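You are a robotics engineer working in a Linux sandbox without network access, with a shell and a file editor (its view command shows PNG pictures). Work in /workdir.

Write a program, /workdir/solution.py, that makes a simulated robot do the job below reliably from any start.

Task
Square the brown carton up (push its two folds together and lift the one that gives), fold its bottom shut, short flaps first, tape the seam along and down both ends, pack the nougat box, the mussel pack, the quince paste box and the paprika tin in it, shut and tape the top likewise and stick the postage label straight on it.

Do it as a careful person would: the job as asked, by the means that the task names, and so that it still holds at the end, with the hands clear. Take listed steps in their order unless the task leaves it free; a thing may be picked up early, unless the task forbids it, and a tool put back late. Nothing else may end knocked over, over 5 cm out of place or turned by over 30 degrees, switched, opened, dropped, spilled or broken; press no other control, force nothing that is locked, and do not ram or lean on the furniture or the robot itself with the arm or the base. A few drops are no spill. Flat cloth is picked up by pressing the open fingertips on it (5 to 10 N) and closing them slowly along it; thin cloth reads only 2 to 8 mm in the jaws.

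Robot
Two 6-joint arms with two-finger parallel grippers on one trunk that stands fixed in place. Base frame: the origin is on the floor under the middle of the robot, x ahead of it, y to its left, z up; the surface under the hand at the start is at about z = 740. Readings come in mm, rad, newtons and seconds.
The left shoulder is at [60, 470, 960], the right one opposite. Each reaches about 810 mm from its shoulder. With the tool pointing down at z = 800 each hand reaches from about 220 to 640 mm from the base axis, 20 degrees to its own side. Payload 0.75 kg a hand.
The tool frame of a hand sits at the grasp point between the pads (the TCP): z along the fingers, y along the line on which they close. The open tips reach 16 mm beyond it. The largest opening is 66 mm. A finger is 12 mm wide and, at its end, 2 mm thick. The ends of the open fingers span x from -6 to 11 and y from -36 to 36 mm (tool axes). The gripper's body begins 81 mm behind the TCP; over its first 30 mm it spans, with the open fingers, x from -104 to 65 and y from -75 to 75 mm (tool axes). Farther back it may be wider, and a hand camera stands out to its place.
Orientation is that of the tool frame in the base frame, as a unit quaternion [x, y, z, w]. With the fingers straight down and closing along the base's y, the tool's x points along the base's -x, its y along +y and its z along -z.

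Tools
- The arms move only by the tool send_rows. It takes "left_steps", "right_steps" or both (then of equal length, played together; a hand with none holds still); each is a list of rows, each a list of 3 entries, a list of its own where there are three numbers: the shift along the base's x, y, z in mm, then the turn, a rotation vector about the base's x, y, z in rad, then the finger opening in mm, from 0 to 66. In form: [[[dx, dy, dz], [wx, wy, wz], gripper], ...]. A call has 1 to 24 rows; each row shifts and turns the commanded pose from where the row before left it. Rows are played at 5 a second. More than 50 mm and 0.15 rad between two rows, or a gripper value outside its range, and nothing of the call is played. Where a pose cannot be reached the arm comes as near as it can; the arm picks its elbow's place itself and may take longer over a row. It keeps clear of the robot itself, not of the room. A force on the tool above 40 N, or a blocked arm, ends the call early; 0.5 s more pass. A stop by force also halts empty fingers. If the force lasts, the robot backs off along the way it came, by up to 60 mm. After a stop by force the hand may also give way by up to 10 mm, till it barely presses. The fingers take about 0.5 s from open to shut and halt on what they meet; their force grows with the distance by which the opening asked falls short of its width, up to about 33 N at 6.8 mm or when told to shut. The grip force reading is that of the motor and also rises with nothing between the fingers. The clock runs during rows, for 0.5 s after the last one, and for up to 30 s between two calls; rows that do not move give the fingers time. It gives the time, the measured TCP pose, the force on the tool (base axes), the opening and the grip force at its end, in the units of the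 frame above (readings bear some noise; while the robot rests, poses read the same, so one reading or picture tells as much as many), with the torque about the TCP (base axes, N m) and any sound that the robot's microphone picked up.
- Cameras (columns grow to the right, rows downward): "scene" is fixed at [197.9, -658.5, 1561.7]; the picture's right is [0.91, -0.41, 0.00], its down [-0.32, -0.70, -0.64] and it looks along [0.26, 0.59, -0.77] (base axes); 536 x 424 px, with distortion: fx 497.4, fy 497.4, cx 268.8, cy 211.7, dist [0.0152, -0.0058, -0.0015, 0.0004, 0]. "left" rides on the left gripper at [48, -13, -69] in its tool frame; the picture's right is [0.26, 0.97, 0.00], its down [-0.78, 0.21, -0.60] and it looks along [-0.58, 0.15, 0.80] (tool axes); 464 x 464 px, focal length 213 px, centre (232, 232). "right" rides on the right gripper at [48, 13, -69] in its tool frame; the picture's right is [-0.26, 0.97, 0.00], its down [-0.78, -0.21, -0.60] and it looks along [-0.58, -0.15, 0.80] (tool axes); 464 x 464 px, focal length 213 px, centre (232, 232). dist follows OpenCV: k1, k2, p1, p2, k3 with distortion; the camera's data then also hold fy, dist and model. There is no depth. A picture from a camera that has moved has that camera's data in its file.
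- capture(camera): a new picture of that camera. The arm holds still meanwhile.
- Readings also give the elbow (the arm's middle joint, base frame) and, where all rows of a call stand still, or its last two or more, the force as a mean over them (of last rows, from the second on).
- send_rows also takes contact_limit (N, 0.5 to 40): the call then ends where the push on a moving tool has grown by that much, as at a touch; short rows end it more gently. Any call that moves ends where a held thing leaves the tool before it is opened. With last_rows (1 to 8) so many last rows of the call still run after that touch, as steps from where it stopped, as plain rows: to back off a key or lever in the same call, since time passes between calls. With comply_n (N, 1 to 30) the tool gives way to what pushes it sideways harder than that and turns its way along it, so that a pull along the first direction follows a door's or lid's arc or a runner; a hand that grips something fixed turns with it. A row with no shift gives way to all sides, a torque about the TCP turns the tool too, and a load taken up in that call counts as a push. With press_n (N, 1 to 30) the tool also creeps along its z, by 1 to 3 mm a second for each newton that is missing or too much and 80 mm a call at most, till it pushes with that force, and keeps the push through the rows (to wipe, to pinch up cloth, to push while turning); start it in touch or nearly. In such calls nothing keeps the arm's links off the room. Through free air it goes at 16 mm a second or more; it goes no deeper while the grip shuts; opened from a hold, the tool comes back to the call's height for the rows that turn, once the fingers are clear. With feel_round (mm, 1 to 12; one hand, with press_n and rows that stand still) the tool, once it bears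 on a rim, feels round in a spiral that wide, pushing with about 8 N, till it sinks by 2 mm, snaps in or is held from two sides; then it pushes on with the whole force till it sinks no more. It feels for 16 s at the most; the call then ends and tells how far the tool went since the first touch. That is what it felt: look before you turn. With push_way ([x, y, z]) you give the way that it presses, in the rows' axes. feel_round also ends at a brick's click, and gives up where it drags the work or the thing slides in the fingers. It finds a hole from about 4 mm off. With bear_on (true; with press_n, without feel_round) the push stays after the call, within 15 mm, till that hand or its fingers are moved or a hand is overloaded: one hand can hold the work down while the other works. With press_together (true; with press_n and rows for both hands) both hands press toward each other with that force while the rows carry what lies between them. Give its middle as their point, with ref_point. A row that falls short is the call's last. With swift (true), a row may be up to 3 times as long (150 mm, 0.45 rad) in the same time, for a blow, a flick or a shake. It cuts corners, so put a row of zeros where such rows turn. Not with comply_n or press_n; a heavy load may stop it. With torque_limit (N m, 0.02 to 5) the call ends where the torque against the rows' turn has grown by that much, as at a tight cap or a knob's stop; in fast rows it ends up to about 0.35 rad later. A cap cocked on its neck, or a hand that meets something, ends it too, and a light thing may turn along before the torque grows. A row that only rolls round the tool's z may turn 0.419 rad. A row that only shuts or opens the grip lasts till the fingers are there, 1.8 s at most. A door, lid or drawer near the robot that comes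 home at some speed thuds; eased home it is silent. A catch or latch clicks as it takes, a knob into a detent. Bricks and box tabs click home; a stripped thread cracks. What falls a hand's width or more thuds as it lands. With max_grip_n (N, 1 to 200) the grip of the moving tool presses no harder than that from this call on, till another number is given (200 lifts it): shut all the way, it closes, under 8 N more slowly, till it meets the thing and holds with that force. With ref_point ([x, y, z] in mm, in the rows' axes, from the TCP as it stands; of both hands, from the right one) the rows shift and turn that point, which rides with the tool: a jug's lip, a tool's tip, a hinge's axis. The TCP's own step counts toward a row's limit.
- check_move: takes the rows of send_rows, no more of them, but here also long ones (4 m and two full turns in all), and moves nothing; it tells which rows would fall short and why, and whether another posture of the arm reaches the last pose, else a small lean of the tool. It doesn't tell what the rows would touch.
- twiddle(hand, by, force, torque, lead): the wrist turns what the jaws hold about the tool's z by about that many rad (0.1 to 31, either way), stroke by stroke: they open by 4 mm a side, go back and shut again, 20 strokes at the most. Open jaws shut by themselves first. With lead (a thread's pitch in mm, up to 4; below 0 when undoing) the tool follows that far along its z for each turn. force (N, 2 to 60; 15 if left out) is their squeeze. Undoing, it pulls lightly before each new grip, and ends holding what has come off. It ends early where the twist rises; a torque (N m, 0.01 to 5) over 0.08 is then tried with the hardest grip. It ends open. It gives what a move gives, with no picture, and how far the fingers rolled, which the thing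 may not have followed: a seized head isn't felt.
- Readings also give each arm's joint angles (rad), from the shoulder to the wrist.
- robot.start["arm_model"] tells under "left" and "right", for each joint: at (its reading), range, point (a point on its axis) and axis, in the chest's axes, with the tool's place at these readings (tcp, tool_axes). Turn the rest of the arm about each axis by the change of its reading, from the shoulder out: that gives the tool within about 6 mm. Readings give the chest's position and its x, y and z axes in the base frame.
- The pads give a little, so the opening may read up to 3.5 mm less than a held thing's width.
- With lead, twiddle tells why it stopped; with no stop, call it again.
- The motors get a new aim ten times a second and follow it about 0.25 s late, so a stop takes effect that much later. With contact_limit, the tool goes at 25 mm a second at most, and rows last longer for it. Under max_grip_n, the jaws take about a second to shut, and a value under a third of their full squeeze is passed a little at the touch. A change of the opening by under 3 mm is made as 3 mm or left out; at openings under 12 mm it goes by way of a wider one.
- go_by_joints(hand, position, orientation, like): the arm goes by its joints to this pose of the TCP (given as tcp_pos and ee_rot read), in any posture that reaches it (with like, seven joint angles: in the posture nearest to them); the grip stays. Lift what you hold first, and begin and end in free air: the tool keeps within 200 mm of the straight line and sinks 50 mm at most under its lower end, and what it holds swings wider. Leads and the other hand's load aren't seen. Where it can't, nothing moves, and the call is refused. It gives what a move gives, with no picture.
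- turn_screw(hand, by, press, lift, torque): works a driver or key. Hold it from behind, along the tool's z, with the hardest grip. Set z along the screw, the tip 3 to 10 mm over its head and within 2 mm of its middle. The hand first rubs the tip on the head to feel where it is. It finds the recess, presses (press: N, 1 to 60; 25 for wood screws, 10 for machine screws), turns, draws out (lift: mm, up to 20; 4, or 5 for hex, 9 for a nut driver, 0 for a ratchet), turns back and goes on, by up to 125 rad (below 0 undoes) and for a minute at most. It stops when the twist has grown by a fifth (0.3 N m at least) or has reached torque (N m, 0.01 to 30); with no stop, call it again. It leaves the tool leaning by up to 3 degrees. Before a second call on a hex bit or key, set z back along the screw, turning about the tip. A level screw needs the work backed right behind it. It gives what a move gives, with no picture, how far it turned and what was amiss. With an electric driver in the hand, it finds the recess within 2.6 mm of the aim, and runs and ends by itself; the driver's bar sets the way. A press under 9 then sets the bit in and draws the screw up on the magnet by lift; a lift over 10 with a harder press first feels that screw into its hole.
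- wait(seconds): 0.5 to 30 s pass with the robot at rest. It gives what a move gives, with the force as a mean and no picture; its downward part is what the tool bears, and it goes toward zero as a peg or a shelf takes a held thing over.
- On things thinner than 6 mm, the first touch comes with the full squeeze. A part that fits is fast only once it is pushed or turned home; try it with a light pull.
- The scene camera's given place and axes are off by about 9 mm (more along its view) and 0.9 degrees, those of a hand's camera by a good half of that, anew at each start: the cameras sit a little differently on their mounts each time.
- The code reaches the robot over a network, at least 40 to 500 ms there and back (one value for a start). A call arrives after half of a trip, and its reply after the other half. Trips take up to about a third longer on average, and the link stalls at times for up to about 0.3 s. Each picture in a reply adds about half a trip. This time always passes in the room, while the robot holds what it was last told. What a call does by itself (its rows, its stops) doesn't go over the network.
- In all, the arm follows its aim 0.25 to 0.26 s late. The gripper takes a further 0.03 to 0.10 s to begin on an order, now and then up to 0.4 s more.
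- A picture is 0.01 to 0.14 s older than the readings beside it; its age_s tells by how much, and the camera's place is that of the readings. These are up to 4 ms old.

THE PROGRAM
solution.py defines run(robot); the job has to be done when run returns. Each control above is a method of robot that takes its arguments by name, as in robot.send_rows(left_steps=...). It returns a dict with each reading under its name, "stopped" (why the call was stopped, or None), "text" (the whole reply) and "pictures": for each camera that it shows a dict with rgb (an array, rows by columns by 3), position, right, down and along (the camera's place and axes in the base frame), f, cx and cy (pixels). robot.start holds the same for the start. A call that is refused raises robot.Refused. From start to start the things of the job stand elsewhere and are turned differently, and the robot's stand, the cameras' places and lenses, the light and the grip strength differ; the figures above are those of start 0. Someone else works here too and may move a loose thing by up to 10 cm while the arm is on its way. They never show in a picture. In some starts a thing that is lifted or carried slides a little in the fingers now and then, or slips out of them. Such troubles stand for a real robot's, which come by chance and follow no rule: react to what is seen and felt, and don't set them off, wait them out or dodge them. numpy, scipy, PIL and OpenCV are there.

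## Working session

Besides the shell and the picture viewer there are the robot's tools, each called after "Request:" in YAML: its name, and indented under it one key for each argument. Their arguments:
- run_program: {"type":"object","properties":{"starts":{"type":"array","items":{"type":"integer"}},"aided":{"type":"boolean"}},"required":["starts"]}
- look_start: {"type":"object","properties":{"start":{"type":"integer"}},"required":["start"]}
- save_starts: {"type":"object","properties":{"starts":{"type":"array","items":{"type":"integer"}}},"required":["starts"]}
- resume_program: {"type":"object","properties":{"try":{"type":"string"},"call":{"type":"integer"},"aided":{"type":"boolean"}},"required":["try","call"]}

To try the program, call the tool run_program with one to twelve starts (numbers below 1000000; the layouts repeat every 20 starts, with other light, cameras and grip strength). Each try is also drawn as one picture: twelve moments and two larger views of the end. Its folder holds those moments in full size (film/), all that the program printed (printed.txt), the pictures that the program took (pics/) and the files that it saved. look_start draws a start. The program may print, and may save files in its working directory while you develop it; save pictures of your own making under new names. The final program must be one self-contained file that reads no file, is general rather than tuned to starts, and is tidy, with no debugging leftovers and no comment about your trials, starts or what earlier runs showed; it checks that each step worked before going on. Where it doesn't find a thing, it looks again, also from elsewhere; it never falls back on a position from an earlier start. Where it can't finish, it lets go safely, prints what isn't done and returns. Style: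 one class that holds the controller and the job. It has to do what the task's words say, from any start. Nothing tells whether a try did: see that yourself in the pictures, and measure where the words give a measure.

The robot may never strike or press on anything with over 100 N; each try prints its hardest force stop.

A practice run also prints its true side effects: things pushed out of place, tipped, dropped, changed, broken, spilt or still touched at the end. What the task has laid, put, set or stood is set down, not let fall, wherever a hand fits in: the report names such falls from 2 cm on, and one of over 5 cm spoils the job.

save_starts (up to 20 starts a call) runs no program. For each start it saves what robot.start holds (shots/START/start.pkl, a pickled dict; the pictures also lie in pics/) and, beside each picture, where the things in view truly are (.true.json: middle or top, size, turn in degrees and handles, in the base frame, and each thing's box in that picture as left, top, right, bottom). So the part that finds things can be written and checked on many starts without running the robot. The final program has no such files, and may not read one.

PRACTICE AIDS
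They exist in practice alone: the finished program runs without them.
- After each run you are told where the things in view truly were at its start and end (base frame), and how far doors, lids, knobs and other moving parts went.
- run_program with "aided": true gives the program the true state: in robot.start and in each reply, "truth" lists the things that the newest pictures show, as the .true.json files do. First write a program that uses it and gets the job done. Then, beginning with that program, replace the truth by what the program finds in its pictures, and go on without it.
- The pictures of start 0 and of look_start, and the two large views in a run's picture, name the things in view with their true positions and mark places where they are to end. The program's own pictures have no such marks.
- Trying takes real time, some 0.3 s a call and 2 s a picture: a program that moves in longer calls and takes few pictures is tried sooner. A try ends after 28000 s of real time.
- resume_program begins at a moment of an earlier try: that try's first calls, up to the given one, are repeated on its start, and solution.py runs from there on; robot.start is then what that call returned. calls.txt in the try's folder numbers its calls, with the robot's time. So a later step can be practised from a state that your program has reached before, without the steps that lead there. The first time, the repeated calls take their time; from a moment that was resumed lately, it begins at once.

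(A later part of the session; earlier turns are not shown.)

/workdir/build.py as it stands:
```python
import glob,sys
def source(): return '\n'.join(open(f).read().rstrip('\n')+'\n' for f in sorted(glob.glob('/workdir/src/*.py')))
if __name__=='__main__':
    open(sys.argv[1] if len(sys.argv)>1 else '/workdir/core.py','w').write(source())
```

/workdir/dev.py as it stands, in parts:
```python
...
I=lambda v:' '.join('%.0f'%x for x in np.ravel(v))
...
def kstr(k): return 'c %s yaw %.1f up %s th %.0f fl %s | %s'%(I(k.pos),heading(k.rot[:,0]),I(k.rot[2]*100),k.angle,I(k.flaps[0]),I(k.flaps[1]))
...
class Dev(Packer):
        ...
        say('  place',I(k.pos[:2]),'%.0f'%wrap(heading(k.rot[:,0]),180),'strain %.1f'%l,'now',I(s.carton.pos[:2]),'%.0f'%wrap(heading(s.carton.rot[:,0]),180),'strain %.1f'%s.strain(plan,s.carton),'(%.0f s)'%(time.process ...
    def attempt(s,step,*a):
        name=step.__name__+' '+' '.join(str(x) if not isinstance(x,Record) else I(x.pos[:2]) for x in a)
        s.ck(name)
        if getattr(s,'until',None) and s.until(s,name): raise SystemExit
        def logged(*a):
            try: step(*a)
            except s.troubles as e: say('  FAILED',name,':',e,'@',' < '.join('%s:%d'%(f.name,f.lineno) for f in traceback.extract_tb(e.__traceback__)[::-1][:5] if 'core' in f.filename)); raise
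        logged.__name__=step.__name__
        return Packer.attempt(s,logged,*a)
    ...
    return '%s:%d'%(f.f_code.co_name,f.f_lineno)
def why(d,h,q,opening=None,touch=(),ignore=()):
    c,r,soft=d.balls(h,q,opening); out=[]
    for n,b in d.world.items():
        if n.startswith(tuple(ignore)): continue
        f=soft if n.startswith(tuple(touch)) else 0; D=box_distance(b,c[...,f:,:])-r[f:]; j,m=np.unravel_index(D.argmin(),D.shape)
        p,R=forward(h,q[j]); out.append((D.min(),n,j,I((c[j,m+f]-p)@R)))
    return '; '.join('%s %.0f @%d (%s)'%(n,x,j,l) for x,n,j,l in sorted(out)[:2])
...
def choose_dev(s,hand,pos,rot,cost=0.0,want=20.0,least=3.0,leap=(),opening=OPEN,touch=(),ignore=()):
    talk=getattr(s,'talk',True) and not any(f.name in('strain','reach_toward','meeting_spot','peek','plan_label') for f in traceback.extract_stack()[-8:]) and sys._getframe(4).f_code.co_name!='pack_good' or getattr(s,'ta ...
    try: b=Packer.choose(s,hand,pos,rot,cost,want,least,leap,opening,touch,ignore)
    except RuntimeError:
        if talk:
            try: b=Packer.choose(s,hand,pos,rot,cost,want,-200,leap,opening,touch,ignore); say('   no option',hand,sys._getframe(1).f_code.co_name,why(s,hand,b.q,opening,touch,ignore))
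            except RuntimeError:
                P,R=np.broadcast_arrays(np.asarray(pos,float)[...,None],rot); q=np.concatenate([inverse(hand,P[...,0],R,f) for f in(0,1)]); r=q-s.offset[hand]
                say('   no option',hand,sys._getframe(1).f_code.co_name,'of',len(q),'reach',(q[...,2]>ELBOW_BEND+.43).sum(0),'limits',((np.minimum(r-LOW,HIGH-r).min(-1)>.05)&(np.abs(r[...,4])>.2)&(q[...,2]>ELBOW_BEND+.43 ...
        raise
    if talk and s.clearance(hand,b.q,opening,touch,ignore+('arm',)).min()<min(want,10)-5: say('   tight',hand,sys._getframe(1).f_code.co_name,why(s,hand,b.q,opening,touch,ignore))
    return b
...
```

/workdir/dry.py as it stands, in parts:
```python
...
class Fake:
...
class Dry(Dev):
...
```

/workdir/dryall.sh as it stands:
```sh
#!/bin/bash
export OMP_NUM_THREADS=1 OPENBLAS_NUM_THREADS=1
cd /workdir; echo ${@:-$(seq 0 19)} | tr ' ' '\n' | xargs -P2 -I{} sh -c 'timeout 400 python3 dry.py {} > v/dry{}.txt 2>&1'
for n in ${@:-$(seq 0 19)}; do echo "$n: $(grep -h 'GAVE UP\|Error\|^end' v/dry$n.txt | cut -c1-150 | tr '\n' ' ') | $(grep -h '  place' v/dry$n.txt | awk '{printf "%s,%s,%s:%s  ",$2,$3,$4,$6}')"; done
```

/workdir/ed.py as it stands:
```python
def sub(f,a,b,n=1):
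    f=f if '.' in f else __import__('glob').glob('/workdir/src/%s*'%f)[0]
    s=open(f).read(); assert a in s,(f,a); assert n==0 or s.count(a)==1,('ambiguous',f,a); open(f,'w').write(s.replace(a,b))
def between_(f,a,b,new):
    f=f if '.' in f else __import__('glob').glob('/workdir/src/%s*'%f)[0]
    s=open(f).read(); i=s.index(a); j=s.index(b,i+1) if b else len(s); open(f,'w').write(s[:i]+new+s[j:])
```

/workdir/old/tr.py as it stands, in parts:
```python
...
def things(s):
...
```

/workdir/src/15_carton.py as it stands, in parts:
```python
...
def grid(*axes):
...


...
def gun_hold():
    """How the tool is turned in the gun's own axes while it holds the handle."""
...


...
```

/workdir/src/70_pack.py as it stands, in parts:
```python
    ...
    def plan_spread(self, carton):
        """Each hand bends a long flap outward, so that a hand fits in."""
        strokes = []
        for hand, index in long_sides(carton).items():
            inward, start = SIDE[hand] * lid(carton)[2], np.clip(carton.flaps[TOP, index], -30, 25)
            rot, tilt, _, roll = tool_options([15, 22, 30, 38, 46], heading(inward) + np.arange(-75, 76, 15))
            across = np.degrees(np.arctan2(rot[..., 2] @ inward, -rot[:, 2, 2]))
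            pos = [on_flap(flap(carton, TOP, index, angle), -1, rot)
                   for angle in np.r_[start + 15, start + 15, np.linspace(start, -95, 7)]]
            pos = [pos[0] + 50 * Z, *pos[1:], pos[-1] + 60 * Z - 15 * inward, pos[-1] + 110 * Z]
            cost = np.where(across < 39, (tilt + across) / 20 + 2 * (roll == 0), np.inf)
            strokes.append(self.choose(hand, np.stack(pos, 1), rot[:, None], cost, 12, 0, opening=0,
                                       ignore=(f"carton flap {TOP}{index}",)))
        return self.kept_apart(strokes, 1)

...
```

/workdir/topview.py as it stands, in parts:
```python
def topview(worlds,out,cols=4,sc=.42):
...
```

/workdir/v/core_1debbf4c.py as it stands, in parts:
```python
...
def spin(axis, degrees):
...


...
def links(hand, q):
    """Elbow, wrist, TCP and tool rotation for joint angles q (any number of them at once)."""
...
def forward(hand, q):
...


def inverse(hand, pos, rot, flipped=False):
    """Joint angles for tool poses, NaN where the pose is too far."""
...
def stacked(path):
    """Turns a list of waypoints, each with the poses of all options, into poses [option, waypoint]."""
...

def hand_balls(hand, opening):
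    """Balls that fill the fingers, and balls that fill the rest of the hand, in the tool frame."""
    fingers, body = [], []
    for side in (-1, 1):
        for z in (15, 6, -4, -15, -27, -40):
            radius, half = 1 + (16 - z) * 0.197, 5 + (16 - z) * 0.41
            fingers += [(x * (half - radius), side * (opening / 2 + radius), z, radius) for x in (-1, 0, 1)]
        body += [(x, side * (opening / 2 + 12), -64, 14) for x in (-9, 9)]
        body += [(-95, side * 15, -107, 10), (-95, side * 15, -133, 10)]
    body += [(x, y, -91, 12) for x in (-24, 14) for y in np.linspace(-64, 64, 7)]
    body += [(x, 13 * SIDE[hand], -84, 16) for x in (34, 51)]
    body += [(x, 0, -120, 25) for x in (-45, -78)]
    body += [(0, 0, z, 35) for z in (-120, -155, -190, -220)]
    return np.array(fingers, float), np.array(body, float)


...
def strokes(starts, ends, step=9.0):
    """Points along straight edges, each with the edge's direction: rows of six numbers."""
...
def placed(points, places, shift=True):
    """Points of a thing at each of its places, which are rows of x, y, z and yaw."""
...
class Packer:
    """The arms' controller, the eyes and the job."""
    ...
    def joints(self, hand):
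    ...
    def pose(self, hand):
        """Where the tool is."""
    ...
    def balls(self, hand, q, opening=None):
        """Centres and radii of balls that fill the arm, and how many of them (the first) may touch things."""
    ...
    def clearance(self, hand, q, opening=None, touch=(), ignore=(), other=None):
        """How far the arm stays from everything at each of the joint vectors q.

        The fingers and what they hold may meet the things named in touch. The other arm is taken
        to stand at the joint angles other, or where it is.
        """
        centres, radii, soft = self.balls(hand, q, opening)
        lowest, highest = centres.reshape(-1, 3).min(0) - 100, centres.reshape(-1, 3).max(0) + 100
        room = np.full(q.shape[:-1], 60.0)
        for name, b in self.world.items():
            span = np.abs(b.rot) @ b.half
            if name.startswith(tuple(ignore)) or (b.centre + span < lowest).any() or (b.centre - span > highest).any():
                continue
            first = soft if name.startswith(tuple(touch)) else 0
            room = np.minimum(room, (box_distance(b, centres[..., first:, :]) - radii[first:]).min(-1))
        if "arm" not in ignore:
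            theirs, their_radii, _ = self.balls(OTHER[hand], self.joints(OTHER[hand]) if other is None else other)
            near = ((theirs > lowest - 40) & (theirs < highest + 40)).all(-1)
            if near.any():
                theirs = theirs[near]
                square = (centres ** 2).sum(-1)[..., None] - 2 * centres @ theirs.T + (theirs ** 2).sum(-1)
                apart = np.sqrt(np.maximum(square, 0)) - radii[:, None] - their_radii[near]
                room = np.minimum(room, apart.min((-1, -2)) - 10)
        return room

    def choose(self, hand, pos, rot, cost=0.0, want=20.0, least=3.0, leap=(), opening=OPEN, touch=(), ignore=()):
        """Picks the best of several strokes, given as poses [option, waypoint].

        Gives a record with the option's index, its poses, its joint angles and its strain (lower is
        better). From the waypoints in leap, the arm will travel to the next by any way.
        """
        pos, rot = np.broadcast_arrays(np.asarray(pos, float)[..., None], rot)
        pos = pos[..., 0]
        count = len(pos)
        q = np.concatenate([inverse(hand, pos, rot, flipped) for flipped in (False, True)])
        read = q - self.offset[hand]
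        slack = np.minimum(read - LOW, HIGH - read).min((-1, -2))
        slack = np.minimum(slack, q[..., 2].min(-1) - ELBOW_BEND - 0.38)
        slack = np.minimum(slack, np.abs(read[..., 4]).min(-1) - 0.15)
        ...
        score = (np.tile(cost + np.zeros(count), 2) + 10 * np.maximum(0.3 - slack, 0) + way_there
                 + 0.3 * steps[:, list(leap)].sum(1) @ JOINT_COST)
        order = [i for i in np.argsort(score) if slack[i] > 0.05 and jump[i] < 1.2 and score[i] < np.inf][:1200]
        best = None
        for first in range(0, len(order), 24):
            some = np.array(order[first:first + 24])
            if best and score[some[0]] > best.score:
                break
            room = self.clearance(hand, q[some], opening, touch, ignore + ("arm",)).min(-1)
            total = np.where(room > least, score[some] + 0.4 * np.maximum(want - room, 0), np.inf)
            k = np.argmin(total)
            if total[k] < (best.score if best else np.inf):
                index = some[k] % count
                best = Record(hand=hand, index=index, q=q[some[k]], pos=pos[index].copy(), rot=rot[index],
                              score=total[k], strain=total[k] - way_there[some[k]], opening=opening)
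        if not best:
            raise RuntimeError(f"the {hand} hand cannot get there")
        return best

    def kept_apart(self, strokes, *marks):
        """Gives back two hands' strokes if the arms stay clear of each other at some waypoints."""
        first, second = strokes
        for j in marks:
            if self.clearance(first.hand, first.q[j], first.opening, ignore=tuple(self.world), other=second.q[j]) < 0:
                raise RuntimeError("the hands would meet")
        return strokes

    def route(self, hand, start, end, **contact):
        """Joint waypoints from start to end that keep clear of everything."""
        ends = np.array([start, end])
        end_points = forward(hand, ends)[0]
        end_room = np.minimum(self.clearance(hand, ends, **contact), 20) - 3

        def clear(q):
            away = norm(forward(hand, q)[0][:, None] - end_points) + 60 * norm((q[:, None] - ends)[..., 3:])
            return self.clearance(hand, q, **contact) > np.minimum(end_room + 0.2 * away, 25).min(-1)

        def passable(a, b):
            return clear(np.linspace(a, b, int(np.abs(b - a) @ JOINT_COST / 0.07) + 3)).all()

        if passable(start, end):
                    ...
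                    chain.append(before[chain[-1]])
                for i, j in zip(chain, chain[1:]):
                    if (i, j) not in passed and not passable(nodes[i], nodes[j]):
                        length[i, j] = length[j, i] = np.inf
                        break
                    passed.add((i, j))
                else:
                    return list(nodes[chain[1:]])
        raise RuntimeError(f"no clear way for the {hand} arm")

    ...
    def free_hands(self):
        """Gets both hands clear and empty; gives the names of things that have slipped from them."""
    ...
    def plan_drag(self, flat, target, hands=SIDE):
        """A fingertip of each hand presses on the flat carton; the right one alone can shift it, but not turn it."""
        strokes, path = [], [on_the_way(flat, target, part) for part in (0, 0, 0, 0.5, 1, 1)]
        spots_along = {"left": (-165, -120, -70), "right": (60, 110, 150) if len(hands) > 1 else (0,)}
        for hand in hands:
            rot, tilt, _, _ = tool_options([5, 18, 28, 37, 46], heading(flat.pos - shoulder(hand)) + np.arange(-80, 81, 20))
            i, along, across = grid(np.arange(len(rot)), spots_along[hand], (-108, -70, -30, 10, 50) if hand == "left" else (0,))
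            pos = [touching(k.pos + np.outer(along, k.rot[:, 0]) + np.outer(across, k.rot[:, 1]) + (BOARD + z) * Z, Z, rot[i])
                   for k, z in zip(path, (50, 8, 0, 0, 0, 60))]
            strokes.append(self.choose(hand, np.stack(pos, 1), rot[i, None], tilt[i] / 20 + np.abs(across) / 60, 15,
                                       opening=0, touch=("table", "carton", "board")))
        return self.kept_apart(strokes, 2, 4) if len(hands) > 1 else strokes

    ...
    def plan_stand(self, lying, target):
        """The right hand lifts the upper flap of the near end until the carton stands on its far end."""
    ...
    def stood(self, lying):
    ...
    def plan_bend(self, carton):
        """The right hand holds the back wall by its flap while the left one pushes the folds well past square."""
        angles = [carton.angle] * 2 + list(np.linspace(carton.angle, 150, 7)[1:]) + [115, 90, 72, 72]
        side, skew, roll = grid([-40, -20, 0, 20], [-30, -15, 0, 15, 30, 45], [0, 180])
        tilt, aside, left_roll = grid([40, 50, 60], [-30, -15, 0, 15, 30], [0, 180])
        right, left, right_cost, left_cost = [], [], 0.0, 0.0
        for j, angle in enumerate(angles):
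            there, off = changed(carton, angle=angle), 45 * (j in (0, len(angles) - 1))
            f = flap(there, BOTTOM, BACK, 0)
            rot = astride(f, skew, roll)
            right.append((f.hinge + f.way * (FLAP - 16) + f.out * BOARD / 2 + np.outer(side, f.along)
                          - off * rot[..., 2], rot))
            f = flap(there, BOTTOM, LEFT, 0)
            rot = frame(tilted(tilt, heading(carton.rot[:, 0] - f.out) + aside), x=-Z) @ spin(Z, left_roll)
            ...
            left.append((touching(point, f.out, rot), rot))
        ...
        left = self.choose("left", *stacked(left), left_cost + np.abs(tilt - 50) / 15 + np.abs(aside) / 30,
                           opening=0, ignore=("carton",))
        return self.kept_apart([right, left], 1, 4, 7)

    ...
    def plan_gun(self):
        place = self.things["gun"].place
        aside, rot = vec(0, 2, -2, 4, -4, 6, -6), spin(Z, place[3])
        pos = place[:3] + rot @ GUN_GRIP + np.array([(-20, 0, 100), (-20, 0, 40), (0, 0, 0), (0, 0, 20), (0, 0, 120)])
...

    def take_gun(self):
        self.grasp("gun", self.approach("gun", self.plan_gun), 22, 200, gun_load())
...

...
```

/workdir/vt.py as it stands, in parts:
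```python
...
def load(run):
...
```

```bash
cd /workdir && cat topview.py; cat mont.py | head -30; ls v/map*.pkl | wc -l; ls runs | tail -8
```

```text
def topview(worlds,out,cols=4,sc=.42):
    ims=[]
    for title,w in worlds:
        im=np.full((int(800*sc),int(1300*sc),3),255,np.uint8); P=lambda p:np.round(np.stack([(450-p[...,1])*sc,(850-p[...,0])*sc],-1)).astype(np.int32)
        for x in range(100,900,100): cv2.line(im,tuple(P(vec(x,450)).tolist()),tuple(P(vec(x,-850)).tolist()),(230,230,230))
        for y in range(-800,500,100): cv2.line(im,tuple(P(vec(50,y)).tolist()),tuple(P(vec(850,y)).tolist()),(230,230,230) if y else (150,150,150))
        for n,b in w.items():
            if n=='table': continue
            c=np.array(list(itertools.product((-1,1),repeat=3)))*b.half@b.rot.T+b.centre
            cv2.polylines(im,[cv2.convexHull(P(c))],True,(0,90,200) if 'carton' in n else (0,0,255) if 'papr' in n else (0,150,0) if n in('feeder','label') else (0,0,0))
        cv2.putText(im,str(title),(5,15),0,.5,(0,0,0)); ims.append(im)
    while len(ims)%cols: ims.append(ims[0]*0)
    cv2.imwrite(out,np.vstack([np.hstack(ims[i:i+cols]) for i in range(0,len(ims),cols)]))
import sys, cv2, numpy as np
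def mont(files, out, cols=3, scale=1.0, labels=True):
    ims=[]
    for f in files:
        im=cv2.imread(f) if isinstance(f,str) else f
        im=cv2.resize(im,None,fx=scale,fy=scale,interpolation=cv2.INTER_CUBIC if scale>1 else cv2.INTER_AREA)
        if labels and isinstance(f,str):
            cv2.putText(im,'/'.join(f.split('/')[-3:]).replace('/pics',''),(3,14),0,0.45,(0,255,255),1)
        ims.append(im)
    h=max(i.shape[0] for i in ims); w=max(i.shape[1] for i in ims)
    rows=(len(ims)+cols-1)//cols
    M=np.zeros((rows*h,cols*w,3),np.uint8)
    for k,i in enumerate(ims):
        M[k//cols*h:k//cols*h+i.shape[0],k%cols*w:k%cols*w+i.shape[1]]=i
    cv2.imwrite(out,M)
if __name__=='__main__':
    mont(sys.argv[4:],sys.argv[1],int(sys.argv[2]),float(sys.argv[3]))
20
085_start14
085_start4
085_start6
086_start6
087_start6
088_start6
089_start6
090_start6
```

```bash
cd /workdir && export OMP_NUM_THREADS=1 OPENBLAS_NUM_THREADS=1 && cat > tv.py <<'E'
exec(open('/workdir/dev.py').read()); exec(open('/workdir/topview.py').read())
ws=[]
for n in range(20):
    m=pickle.load(open('v/map%d.pkl'%n,'rb')); w=dict(m['world']); w['edge']=box((m['table_edge'],0,0),(1,2000,1)); ws.append((n,w))
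topview(ws,'v/a.png',4,.38)
E
python3 tv.py
```

```text
(no output)
```

View /workdir/v/a.png

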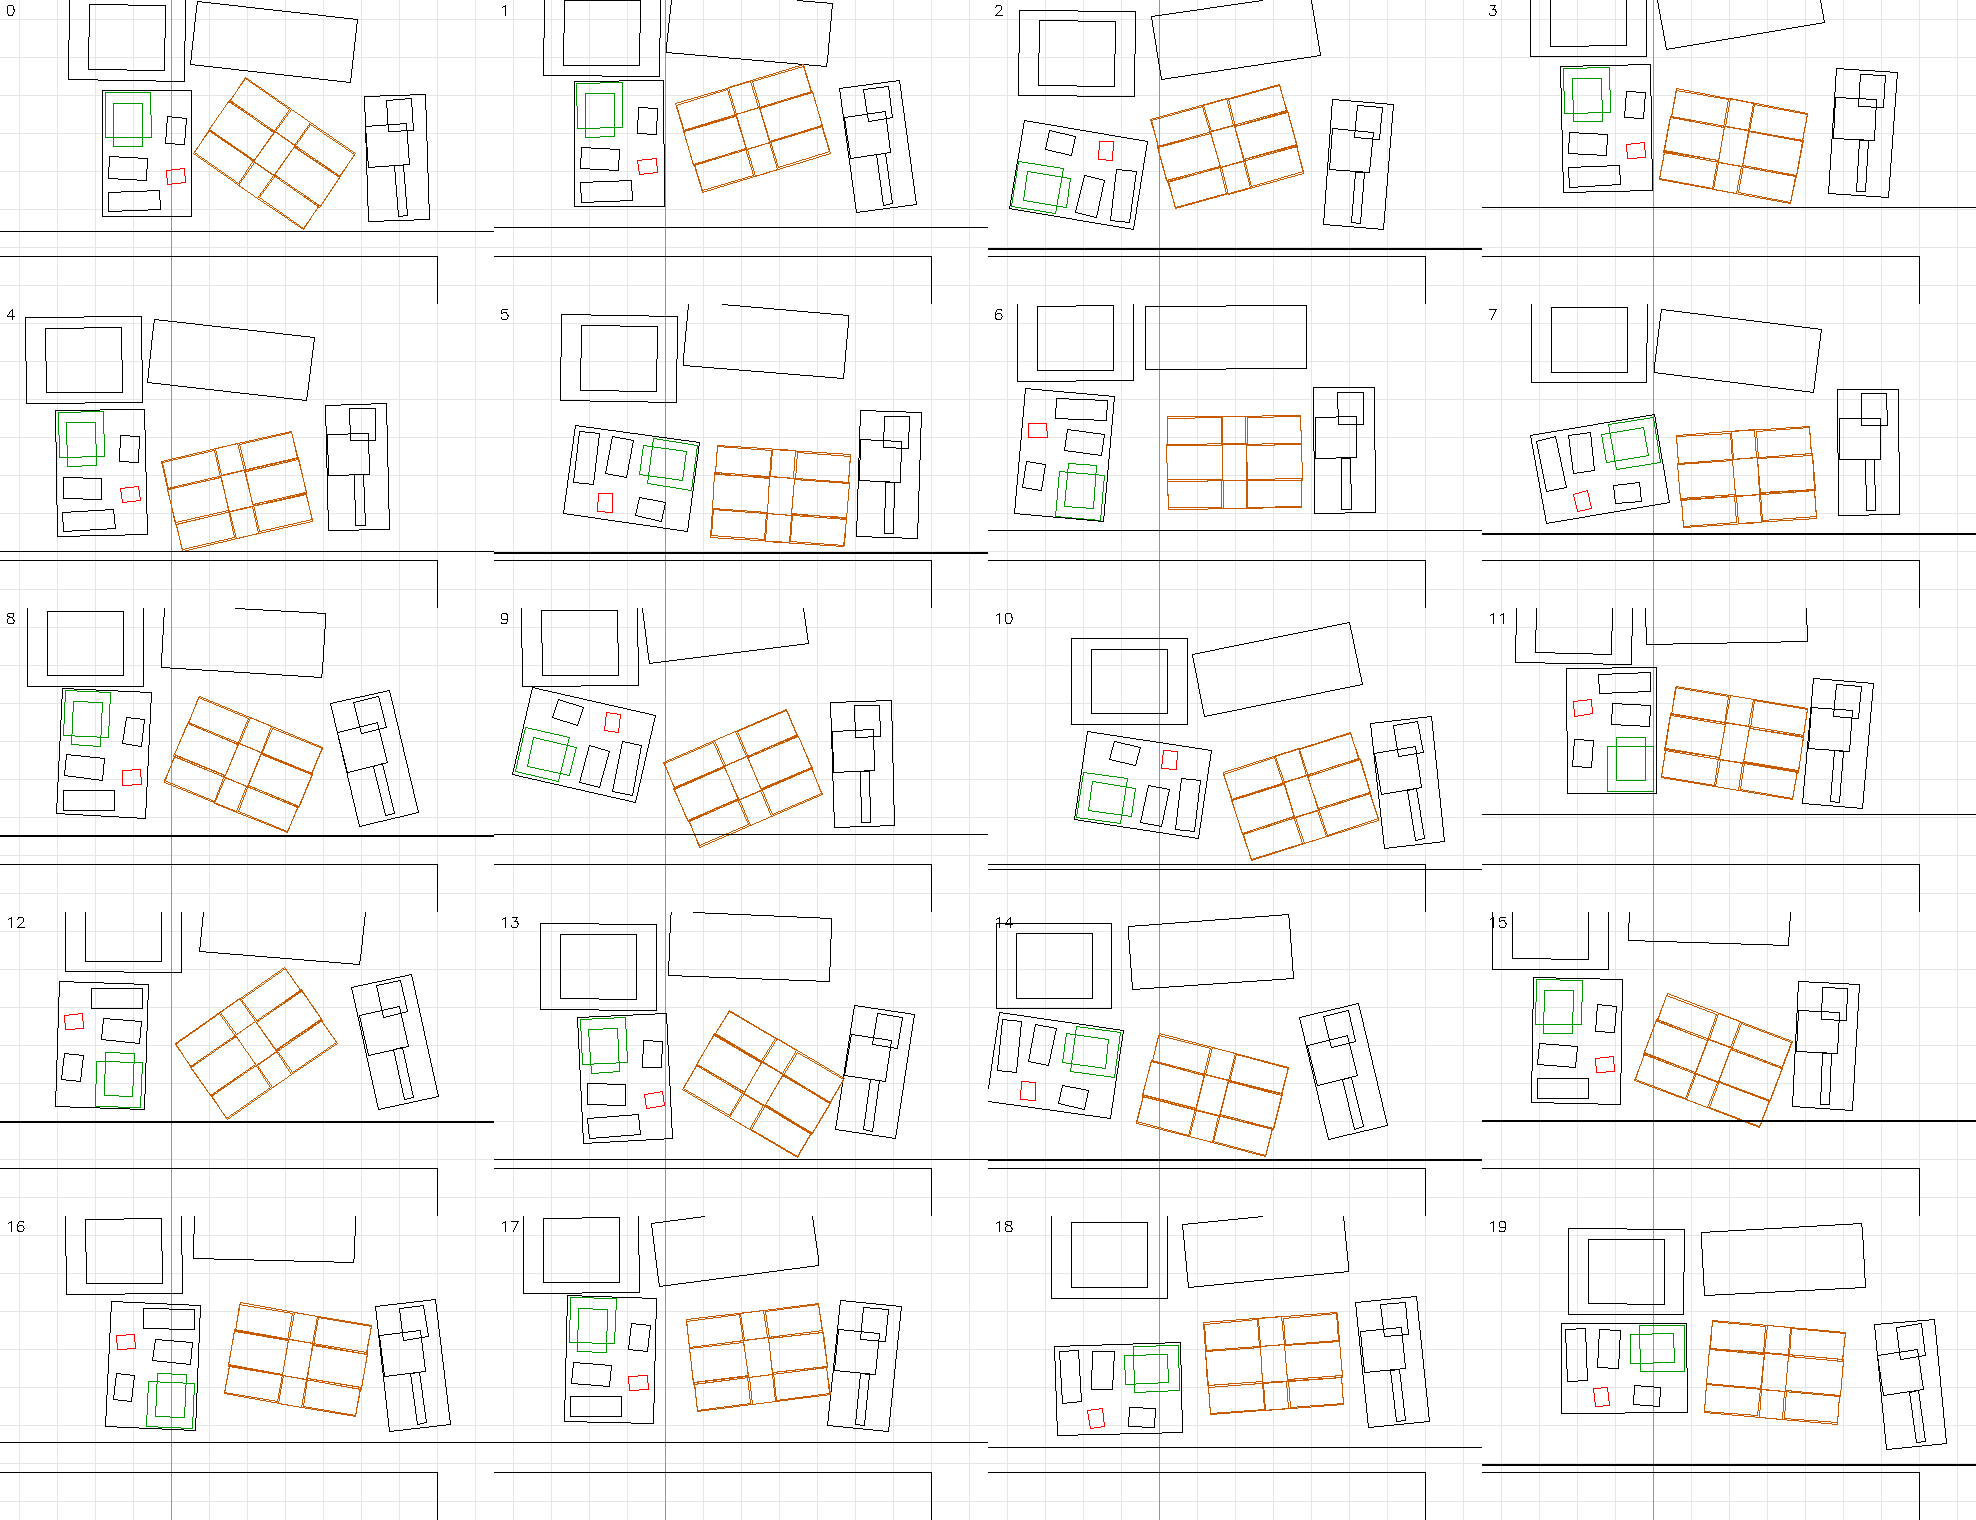

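```bash
cd /workdir && ls runs/090_start6 | head -30; ls runs/090_start6/*.png
```

```text
calls.txt
ck_1011.40.pkl
ck_1038.30.pkl
ck_1190.50.pkl
ck_1227.60.pkl
ck_1266.90.pkl
ck_866.90.pkl
ck_894.70.pkl
ck_947.50.pkl
ck_970.90.pkl
film
film.png
fit_0519.pkl
fit_0524.pkl
fit_0534.pkl
fit_0541.pkl
fit_0555.pkl
fit_0560.pkl
fit_0573.pkl
fit_0582.pkl
fit_0590.pkl
fit_0593.pkl
fit_0653.pkl
fit_0667.pkl
fit_0680.pkl
fit_0702.pkl
log.txt
pics
printed.txt
solution.py
runs/090_start6/film.png
```

```bash
cd /workdir && export OMP_NUM_THREADS=1 OPENBLAS_NUM_THREADS=1 && python3 - <<'E'
from ed import *
sub('dry.py',"    def attempt(s,step,*a):\n","""    def free_hands(s):
        pickle.dump({k:v for k,v in s.__dict__.items() if k not in('robot','troubles')},open('/workdir/v/dry%d.pkl'%s.layout,'wb')); return Packer.free_hands(s)
    def attempt(s,step,*a):
""")
sub('dry.py',"if __name__=='__main__':\n","""def load(n):
    global _log; _log=sys.stdout
    d=Dry(Fake(n)); d.__dict__.update(pickle.load(open('/workdir/v/dry%d.pkl'%n,'rb'))); d.t0=time.process_time(); return d
if __name__=='__main__' and len(sys.argv)>1:
""")
# choose with the other arm's stroke
sub('20','''leap=(), opening=OPEN, touch=(), ignore=()):
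        """Picks the best of several strokes, given as poses [option, waypoint].

        Gives a record with the option's index, its poses, its joint angles and its strain (lower is
        better). From the waypoints in leap, the arm will travel to the next by any way.
        """''','''leap=(), opening=OPEN, touch=(), ignore=(),
               beside=None):
        """Picks the best of several strokes, given as poses [option, waypoint].

        Gives a record with the option's index, its poses, its joint angles and its strain (lower is
        better). From the waypoints in leap, the arm will travel to the next by any way. Meanwhile,
        the other hand may go through the stroke beside.
        """''')
sub('20','''            room = self.clearance(hand, q[some], opening, touch, ignore + ("arm",)).min(-1)
''','''            room = self.clearance(hand, q[some], opening, touch, ignore + ("arm",)).min(-1)
            if beside and room.max() > least:
                mine, theirs = self.balls(hand, q[some], opening), self.balls(beside.hand, beside.q, beside.opening)
                for j in range(0, len(beside.q), len(beside.q) // 6 + 1):
                    room = np.minimum(room, apart(mine[0][:, j], mine[1], theirs[0][j], theirs[1]) - 5)
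''')
between_('20','''            near = ((theirs > lowest''','''        return room

    def choose''','''            room = np.minimum(room, apart(centres, radii, theirs, their_radii) - 10)
''')
between_('20','    def kept_apart','    def route','')
sub('10','''def hand_balls(''','''def apart(centres, radii, theirs, their_radii):
    """How far sets of balls stay from one other set."""
    flat = centres.reshape(-1, 3)
    near = ((theirs > flat.min(0) - 140) & (theirs < flat.max(0) + 140)).all(-1)
    theirs = theirs[near]
    square = (centres ** 2).sum(-1)[..., None] - 2 * centres @ theirs.T + (theirs ** 2).sum(-1)
    return (np.sqrt(np.maximum(square, 0)) - radii[:, None] - their_radii[near]).min((-1, -2), initial=100)


def hand_balls(''')
sub('40','''                                       opening=0, touch=("table", "carton", "board")))
        return self.kept_apart(strokes, 2, 4) if len(hands) > 1 else strokes''','''                                       opening=0, touch=("table", "carton", "board"), beside=strokes and strokes[0]))
        return strokes''')
sub('50','''                           opening=0, ignore=("carton",))
        return self.kept_apart([right, left], 1, 4, 7)''','''                           opening=0, ignore=("carton",), beside=right)
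        return [right, left]''')
sub('70','''                                       ignore=(f"carton flap {TOP}{index}",)))
        return self.kept_apart(strokes, 1)''','''                                       ignore=(f"carton flap {TOP}{index}",), beside=strokes and strokes[0]))
        return strokes''')
sub('dev.py',"touch=(),ignore=()):\n    talk=","touch=(),ignore=(),beside=None):\n    talk=")
sub('dev.py',"try: b=Packer.choose(s,hand,pos,rot,cost,want,least,leap,opening,touch,ignore)\n","try: b=Packer.choose(s,hand,pos,rot,cost,want,least,leap,opening,touch,ignore,beside)\n")
E
timeout 570 ./dryall.sh 0 1 2 3 4 5 10 11 19 12
```

```text
0: GAVE UP there is no spot to pass the quince paste box on @ meeting_spot:2179 < pack_good:2211 < pack:2232 end t 639 calls 323 cpu 50  | 419,-284,-61:3.5  382,-253,-68:0.7  367,-207,-19:9.1  353,-177,-4:4.6  393,-342,-0:8.9  
1: end t 1063 calls 532 cpu 63  | 465,-244,-63:1.1  431,-228,-73:0.3  376,-199,-15:6.7  369,-109,-12:3.2  403,-294,-9:7.8  386,-171,-27:1.7  363,-113,-16:1.6  
2: GAVE UP there is no room to work on the carton @ best_place:1511 < bring:1516 < stick_label:2307 end t 950 calls 470 cpu 67  | 460,-206,-80:1.1  449,-223,-76:0.2  343,-186,-7:3.5  381,-115,-21:3.2  389,-276,-18:8.0  388,-130,-25:1.3  
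3: GAVE UP no clear way for the right arm @ route:1066 < travel:1120 < begin:1138 < set_about:1385 < stand_up:1750 end t 85 calls 41 cpu 15  | 458,-227,-80:1.9  
4: end t 1057 calls 532 cpu 65  | 423,-178,83:3.1  406,-127,86:0.7  352,-147,-17:4.0  346,-128,-14:3.2  376,-284,-6:7.8  403,-156,-26:1.3  376,-81,-14:1.8  
5: GAVE UP there is no room to work on the carton @ best_place:1511 < bring:1516 < shut:2002 < <lambda>:2320 end t 159 calls 73 cpu 49  | 433,-292,-37:6.5  396,-252,-80:0.2  
10: GAVE UP there is no spot to pass the quince paste box on @ meeting_spot:2179 < pack_good:2211 < pack:2232 end t 625 calls 313 cpu 51  | 337,-345,-88:11.7  308,-289,-87:0.2  333,-213,-8:4.7  318,-216,-10:6.2  417,-262,-18:25.7  
11: GAVE UP the right hand cannot get there @ choose:1016 < plan_gun:1903 < approach:1370 < take_gun:1907 < seal:1980 end t 288 calls 141 cpu 25  | 407,-206,-85:13.9  429,-205,-89:0.2  411,-165,-23:22.3  
19: GAVE UP no clear way for the right arm @ route:1066 < travel:1120 < begin:1138 < set_about:1385 < stand_up:1750 end t 86 calls 41 cpu 15  | 420,-316,-82:5.6  
12: GAVE UP there is no spot to pass the nougat box on @ meeting_spot:2179 < pack_good:2211 < pack:2232 end t 513 calls 256 cpu 38  | 495,-213,-68:1.0  422,-190,-70:0.8  410,-187,-24:11.0  415,-109,-32:4.3  412,-318,-11:7.8  
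```

```bash
cd /workdir && export OMP_NUM_THREADS=1 OPENBLAS_NUM_THREADS=1 && cat > q.py <<'E'
import sys; sys.argv=sys.argv[:1]
exec(open('/workdir/dry.py').read()); exec(open('/workdir/topview.py').read())
ws=[]
for n in (3,19):
    d=load(n); print('==',n,kstr(d.carton)); s,=d.plan_stand(d.carton,d.stood(d.carton)); print(s.q[0],d.joints('right'),d.clearance('right',s.q[:1]),d.clearance('right',d.joints('right')[None]),why(d,'right',s.q[:1],44), I(d.pose('left')[0]))
    ws.append((n,d.world))
d=load(11); d.talk=2; print('== 11',kstr(d.carton)); ws.append((11,d.world))
try: d.plan_gun()
except Exception as e: print(e)
print(d.things['gun'].place)
for n in (0,10,12,2,5):
    d=load(n); ws.append((n,d.world))
topview(ws,'v/a.png',4,.38)
E
python3 q.py
```

```text
== 3 c 451 -188 801 yaw -79.9 up 0 0 100 th 54 fl 0 0 0 0 | 0 0 0 0Traceback (most recent call last):
  File "/workdir/q.py", line 5, in <module>
    d=load(n); print('==',n,kstr(d.carton)); s,=d.plan_stand(d.carton,d.stood(d.carton)); print(s.q[0],d.joints('right'),d.clearance('right',s.q[:1]),d.clearance('right',d.joints('right')[None]),why(d,'right',s.q[:1],44), I(d.pose('left')[0]))
                                                ~~~~~~~~~~~~^^^^^^^^^^^^^^^^^^^^^^^^^^^^
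  File "/workdir/v/core_39d9a9b6.py", line 1741, in plan_stand
    return [self.choose("right", *stacked(path), cost, opening=44, ignore=("carton",))]
            ~~~~~~~~~~~^^^^^^^^^^^^^^^^^^^^^^^^^^^^^^^^^^^^^^^^^^^^^^^^^^^^^^^^^^^^^^^
  File "<string>", line 143, in choose_dev
ValueError: call stack is not deep enough
```

View /workdir/v/a.png

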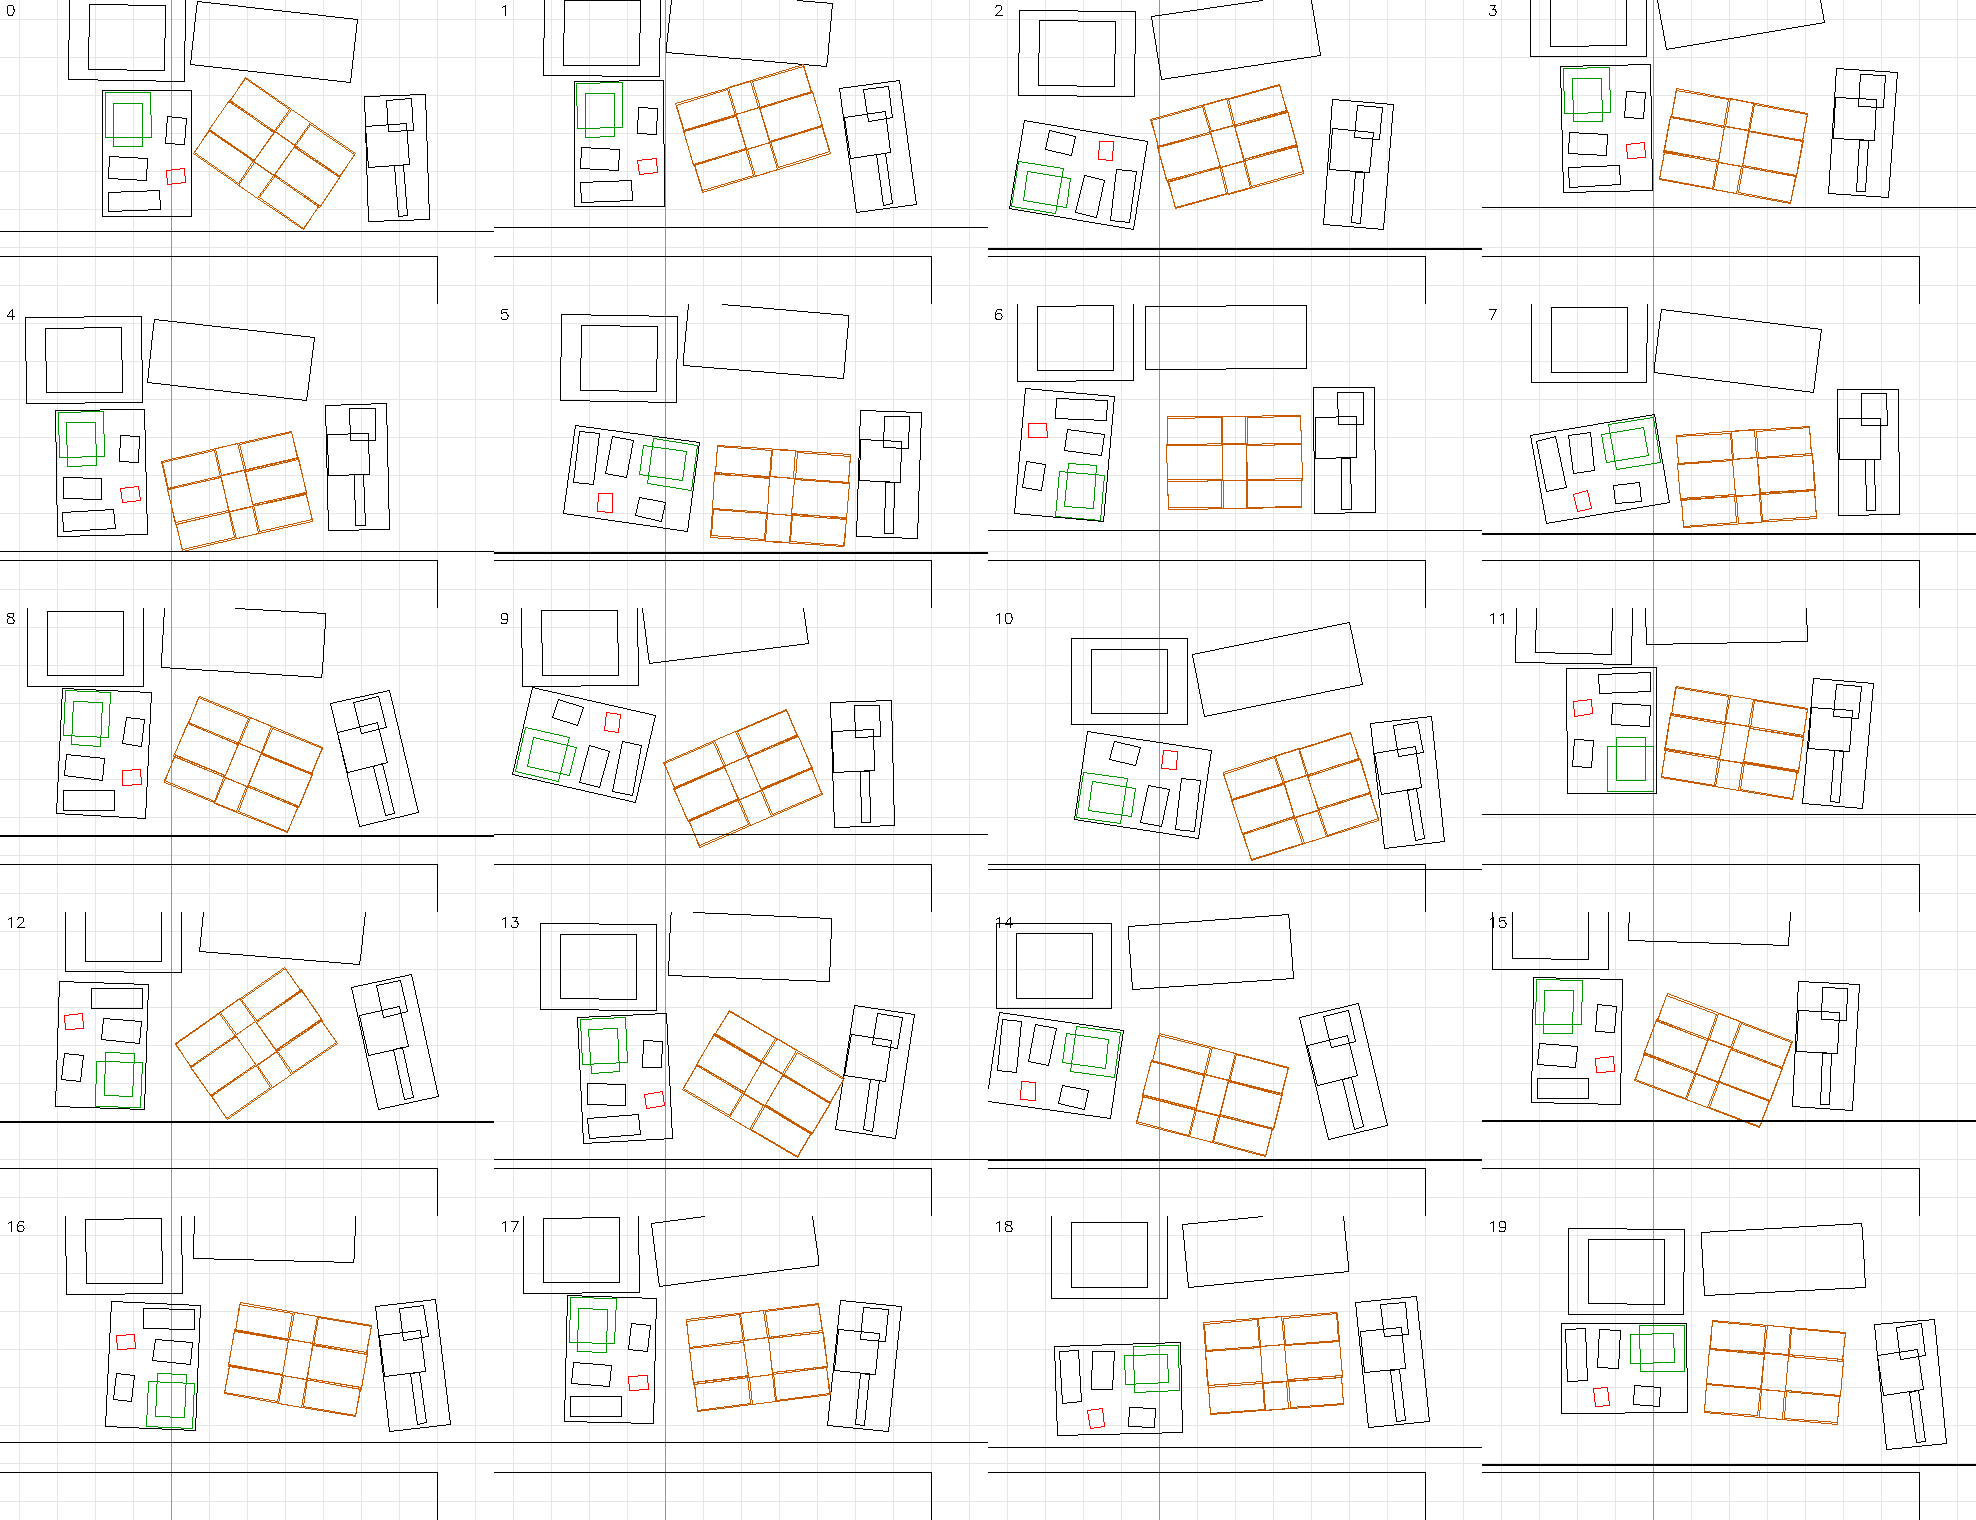

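```bash
cd /workdir && export OMP_NUM_THREADS=1 OPENBLAS_NUM_THREADS=1 && python3 - <<'E'
from ed import *
sub('dev.py"'[:-1],"""    talk=getattr(s,'talk',True) and not any(f.name in('strain','reach_toward','meeting_spot','peek','plan_label') for f in traceback.extract_stack()[-8:]) and sys._getframe(4).f_code.co_name!='pack_good' or getattr(s,'talk',0)==2""",
"""    st=[];f=sys._getframe(1)
    while f and len(st)<8: st.append(f.f_code.co_name); f=f.f_back
    talk=getattr(s,'talk',True) and not set(st)&{'strain','reach_toward','meeting_spot','peek','plan_label'} and st[3:4]!=['pack_good'] or getattr(s,'talk',0)==2""")
E
python3 q.py
```

```text
== 3 c 451 -188 801 yaw -79.9 up 0 0 100 th 54 fl 0 0 0 0 | 0 0 0 0
[ 1.2   0.45  2.78 -2.13  1.44  1.65] [ 0.2  -0.03  1.79  0.53  1.33 -0.19] [20.38] [60.] stand 20 @0 (-24 64 -91); carton flap 02 27 @0 (4 23 15) 383 -57 1020
== 19 c 414 -277 800 yaw -81.6 up 0 0 100 th 54 fl 0 0 0 0 | 0 0 0 0
[-0.69  0.55  2.81  1.54  1.44 -1.67] [-0.07 -0.17  1.95  0.52  1.45 -0.42] [24.38] [60.] carton flap 02 20 @0 (-4 -23 15); stand 24 @0 (-0 -0 -155) 347 -147 1019
== 11 c 411 -165 860 yaw -22.8 up -0 -100 0 th 90 fl 90 90 90 90 | 0 0 0 0
   no option right plan_gun of 14 reach [14 14 14 14 14] limits [10  4  3  4  0]
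the right hand cannot get there
[ 496.25 -472.39  776.     -4.32]
```

```bash
cd /workdir && export OMP_NUM_THREADS=1 OPENBLAS_NUM_THREADS=1 && cat > q.py <<'E'
import sys; sys.argv=sys.argv[:1]
exec(open('/workdir/dry.py').read()); exec(open('/workdir/topview.py').read())
for n in (3,19):
    d=load(n); s,=d.plan_stand(d.carton,d.stood(d.carton)); p,R=forward('right',s.q[0]); print(n,I(p),R[:,2],s.strain, I(links('right',s.q[0])[1]))
    for z in (0,40,90,160,250):
        q=inverse('right',p+z*Z,R,s.q[0][4]<0); print(z,q,d.clearance('right',q[None],66),why(d,'right',q[None],66))
    ok=0
    for k in range(5):
        t0=time.process_time()
        try: d.route('right',d.joints('right'),s.q[0],opening=66); ok+=1
        except RuntimeError: pass
        print(ok,'%.1f'%(time.process_time()-t0),end='; ')
    print()
E
python3 q.py
```

```text
3 311 -287 870 [ 0.97  0.17 -0.17] 1.133333333333333 117 -321 904
0 [ 1.2   0.45  2.78 -2.13  1.44  1.65] [20.38] stand 20 @0 (-24 64 -91); carton flap 02 36 @0 (-4 34 15)
40 [ 1.2   0.2   2.81 -2.09  1.33  1.45] [26.06] carton flap 02 26 @0 (-4 34 15); stand 34 @0 (-24 64 -91)
90 [ 1.2  -0.1   2.8  -2.    1.18  1.16] [60.] carton flap 02 64 @0 (-4 34 15); stand 77 @0 (-24 64 -91)
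160 [ 1.2  -0.43  2.7  -1.8   1.05  0.71] [60.] carton flap 02 131 @0 (-4 34 15); stand 144 @0 (-24 64 -91)
250 [ 1.2  -0.63  2.48 -1.54  1.    0.22] [60.] carton flap 02 219 @0 (-8 38 -4); stand 233 @0 (-24 64 -91)
1 0.2; 2 0.9; 3 0.0; 4 0.5; 4 2.5; 
19 288 -401 866 [ 0.59  0.8  -0.12] 2.199860883346764 171 -561 891
0 [-0.69  0.55  2.81  1.54  1.44 -1.67] [24.38] stand 24 @0 (-0 -0 -155); carton flap 01 25 @0 (-8 -38 -4)
40 [-0.69  0.29  2.85  1.51  1.45 -1.44] [14.66] carton flap 02 15 @0 (-4 -34 15); stand 33 @0 (14 -64 -91)
90 [-0.69 -0.06  2.86  1.48  1.47 -1.1 ] [55.96] carton flap 02 56 @0 (-11 -40 -15); carton flap 01 64 @0 (-16 -45 -40)
160 [-0.69 -0.44  2.77  1.44  1.53 -0.63] [60.] carton flap 02 119 @0 (-16 -45 -40); carton flap 01 125 @0 (-16 -45 -40)
250 [-0.69 -0.68  2.56  1.44  1.59 -0.18] [60.] carton flap 02 205 @0 (-16 -45 -40); carton flap 01 211 @0 (-16 -45 -40)
0 2.0; 1 0.1; 2 0.1; 3 0.7; 4 0.5; 
```

```bash
cd /workdir && export OMP_NUM_THREADS=1 OPENBLAS_NUM_THREADS=1 && python3 - <<'E'
from ed import *
sub('20','''    def route(self, hand, start, end, **contact):
        """Joint waypoints from start to end that keep clear of everything."""
        ends = np.array([start, end])
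        end_points = forward(hand, ends)[0]
        end_room = np.minimum(self.clearance(hand, ends, **contact), 20) - 3
''','''    def route(self, hand, start, end, margin=25.0, **contact):
        """Joint waypoints from start to end that keep clear of everything, by a margin if they can."""
        ends = np.array([start, end])
        end_points = forward(hand, ends)[0]
        end_room = np.minimum(self.clearance(hand, ends, **contact), 0.8 * margin) - 3
''')
sub('20',"np.minimum(end_room + 0.2 * away, 25).min(-1)","np.minimum(end_room + margin * away / 125, margin).min(-1)")
sub('20','''        raise RuntimeError(f"no clear way for the {hand} arm")''','''        if margin > 8:
            return self.route(hand, start, end, margin / 2, **contact)
        raise RuntimeError(f"no clear way for the {hand} arm")''')
between_('60','''        aside, rot = vec(0, 2''','''    def take_gun''','''        aside, veer, nod = grid(np.arange(-8, 9, 2), [-15, 0, 15], [-15, 0, 15])
        path = [(placed(GUN_GRIP, place) + vec(*off),
                 spin(Z, place[3] + aside + part * veer) @ spin(Y, part * nod) @ gun_hold())
                for off, part in (((-20, 0, 100), 1), ((-20, 0, 40), 0), ((0, 0, 0), 0), ((0, 0, 20), 0), ((0, 0, 120), 1))]
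        pos, rot = np.array([pos for pos, _ in path])[None], np.stack([rot for _, rot in path], 1)
        return self.choose("right", pos, rot, np.abs(aside) / 1.5 + (np.abs(veer) + np.abs(nod)) / 15, least=-20,
                           opening=60, touch=("gun", "board of gun"))

''')
E
cat > q.py <<'E'
import sys; sys.argv=sys.argv[:1]
exec(open('/workdir/dry.py').read()); exec(open('/workdir/topview.py').read())
d=load(11); s=d.plan_gun(); print(s.strain,s.q)
ws=[]
for n in (0,10,12,2,5,11):
    d=load(n); w=dict(d.world); w['edge']=box((d.table_edge,0,0),(1,2000,1)); ws.append((n,w))
topview(ws,'v/a.png',3,.42)
E
python3 q.py
```

```text
Traceback (most recent call last):
  File "/workdir/q.py", line 3, in <module>
    d=load(11); s=d.plan_gun(); print(s.strain,s.q)
                  ~~~~~~~~~~^^
  File "/workdir/v/core_8cf8f3ce.py", line 1908, in plan_gun
    return self.choose("right", pos, rot, np.abs(aside) / 1.5 + (np.abs(veer) + np.abs(nod)) / 15, least=-20,
           ~~~~~~~~~~~^^^^^^^^^^^^^^^^^^^^^^^^^^^^^^^^^^^^^^^^^^^^^^^^^^^^^^^^^^^^^^^^^^^^^^^^^^^^^^^^^^^^^^^
  File "<string>", line 146, in choose_dev
  File "/workdir/v/core_8cf8f3ce.py", line 985, in choose
    pos, rot = np.broadcast_arrays(np.asarray(pos, float)[..., None], rot)
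               ~~~~~~~~~~~~~~~~~~~^^^^^^^^^^^^^^^^^^^^^^^^^^^^^^^^^^^^^^^^
ValueError: shape mismatch: objects cannot be broadcast to a single shape.  Mismatch is between arg 0 with shape (1, 5, 1, 3, 1) and arg 1 with shape (81, 5, 3, 3).
```

```bash
cd /workdir && export OMP_NUM_THREADS=1 OPENBLAS_NUM_THREADS=1 && python3 - <<'E'
from ed import *
sub('60','''        pos, rot = np.array([pos for pos, _ in path])[None], np.stack([rot for _, rot in path], 1)
        return self.choose("right", pos, rot, np.abs''','''        return self.choose("right", *stacked(path), np.abs''')
E
python3 q.py
```

```text
10.67549945260715 [[-0.08  0.12  2.7   3.04  0.72  0.04]
 [-0.07  0.26  2.59  3.04  0.49  0.04]
 [-0.06  0.46  2.5   3.07  0.6   0.02]
 [-0.06  0.37  2.51  3.06  0.52  0.03]
 [-0.07  0.06  2.62  3.04  0.59  0.05]]
```

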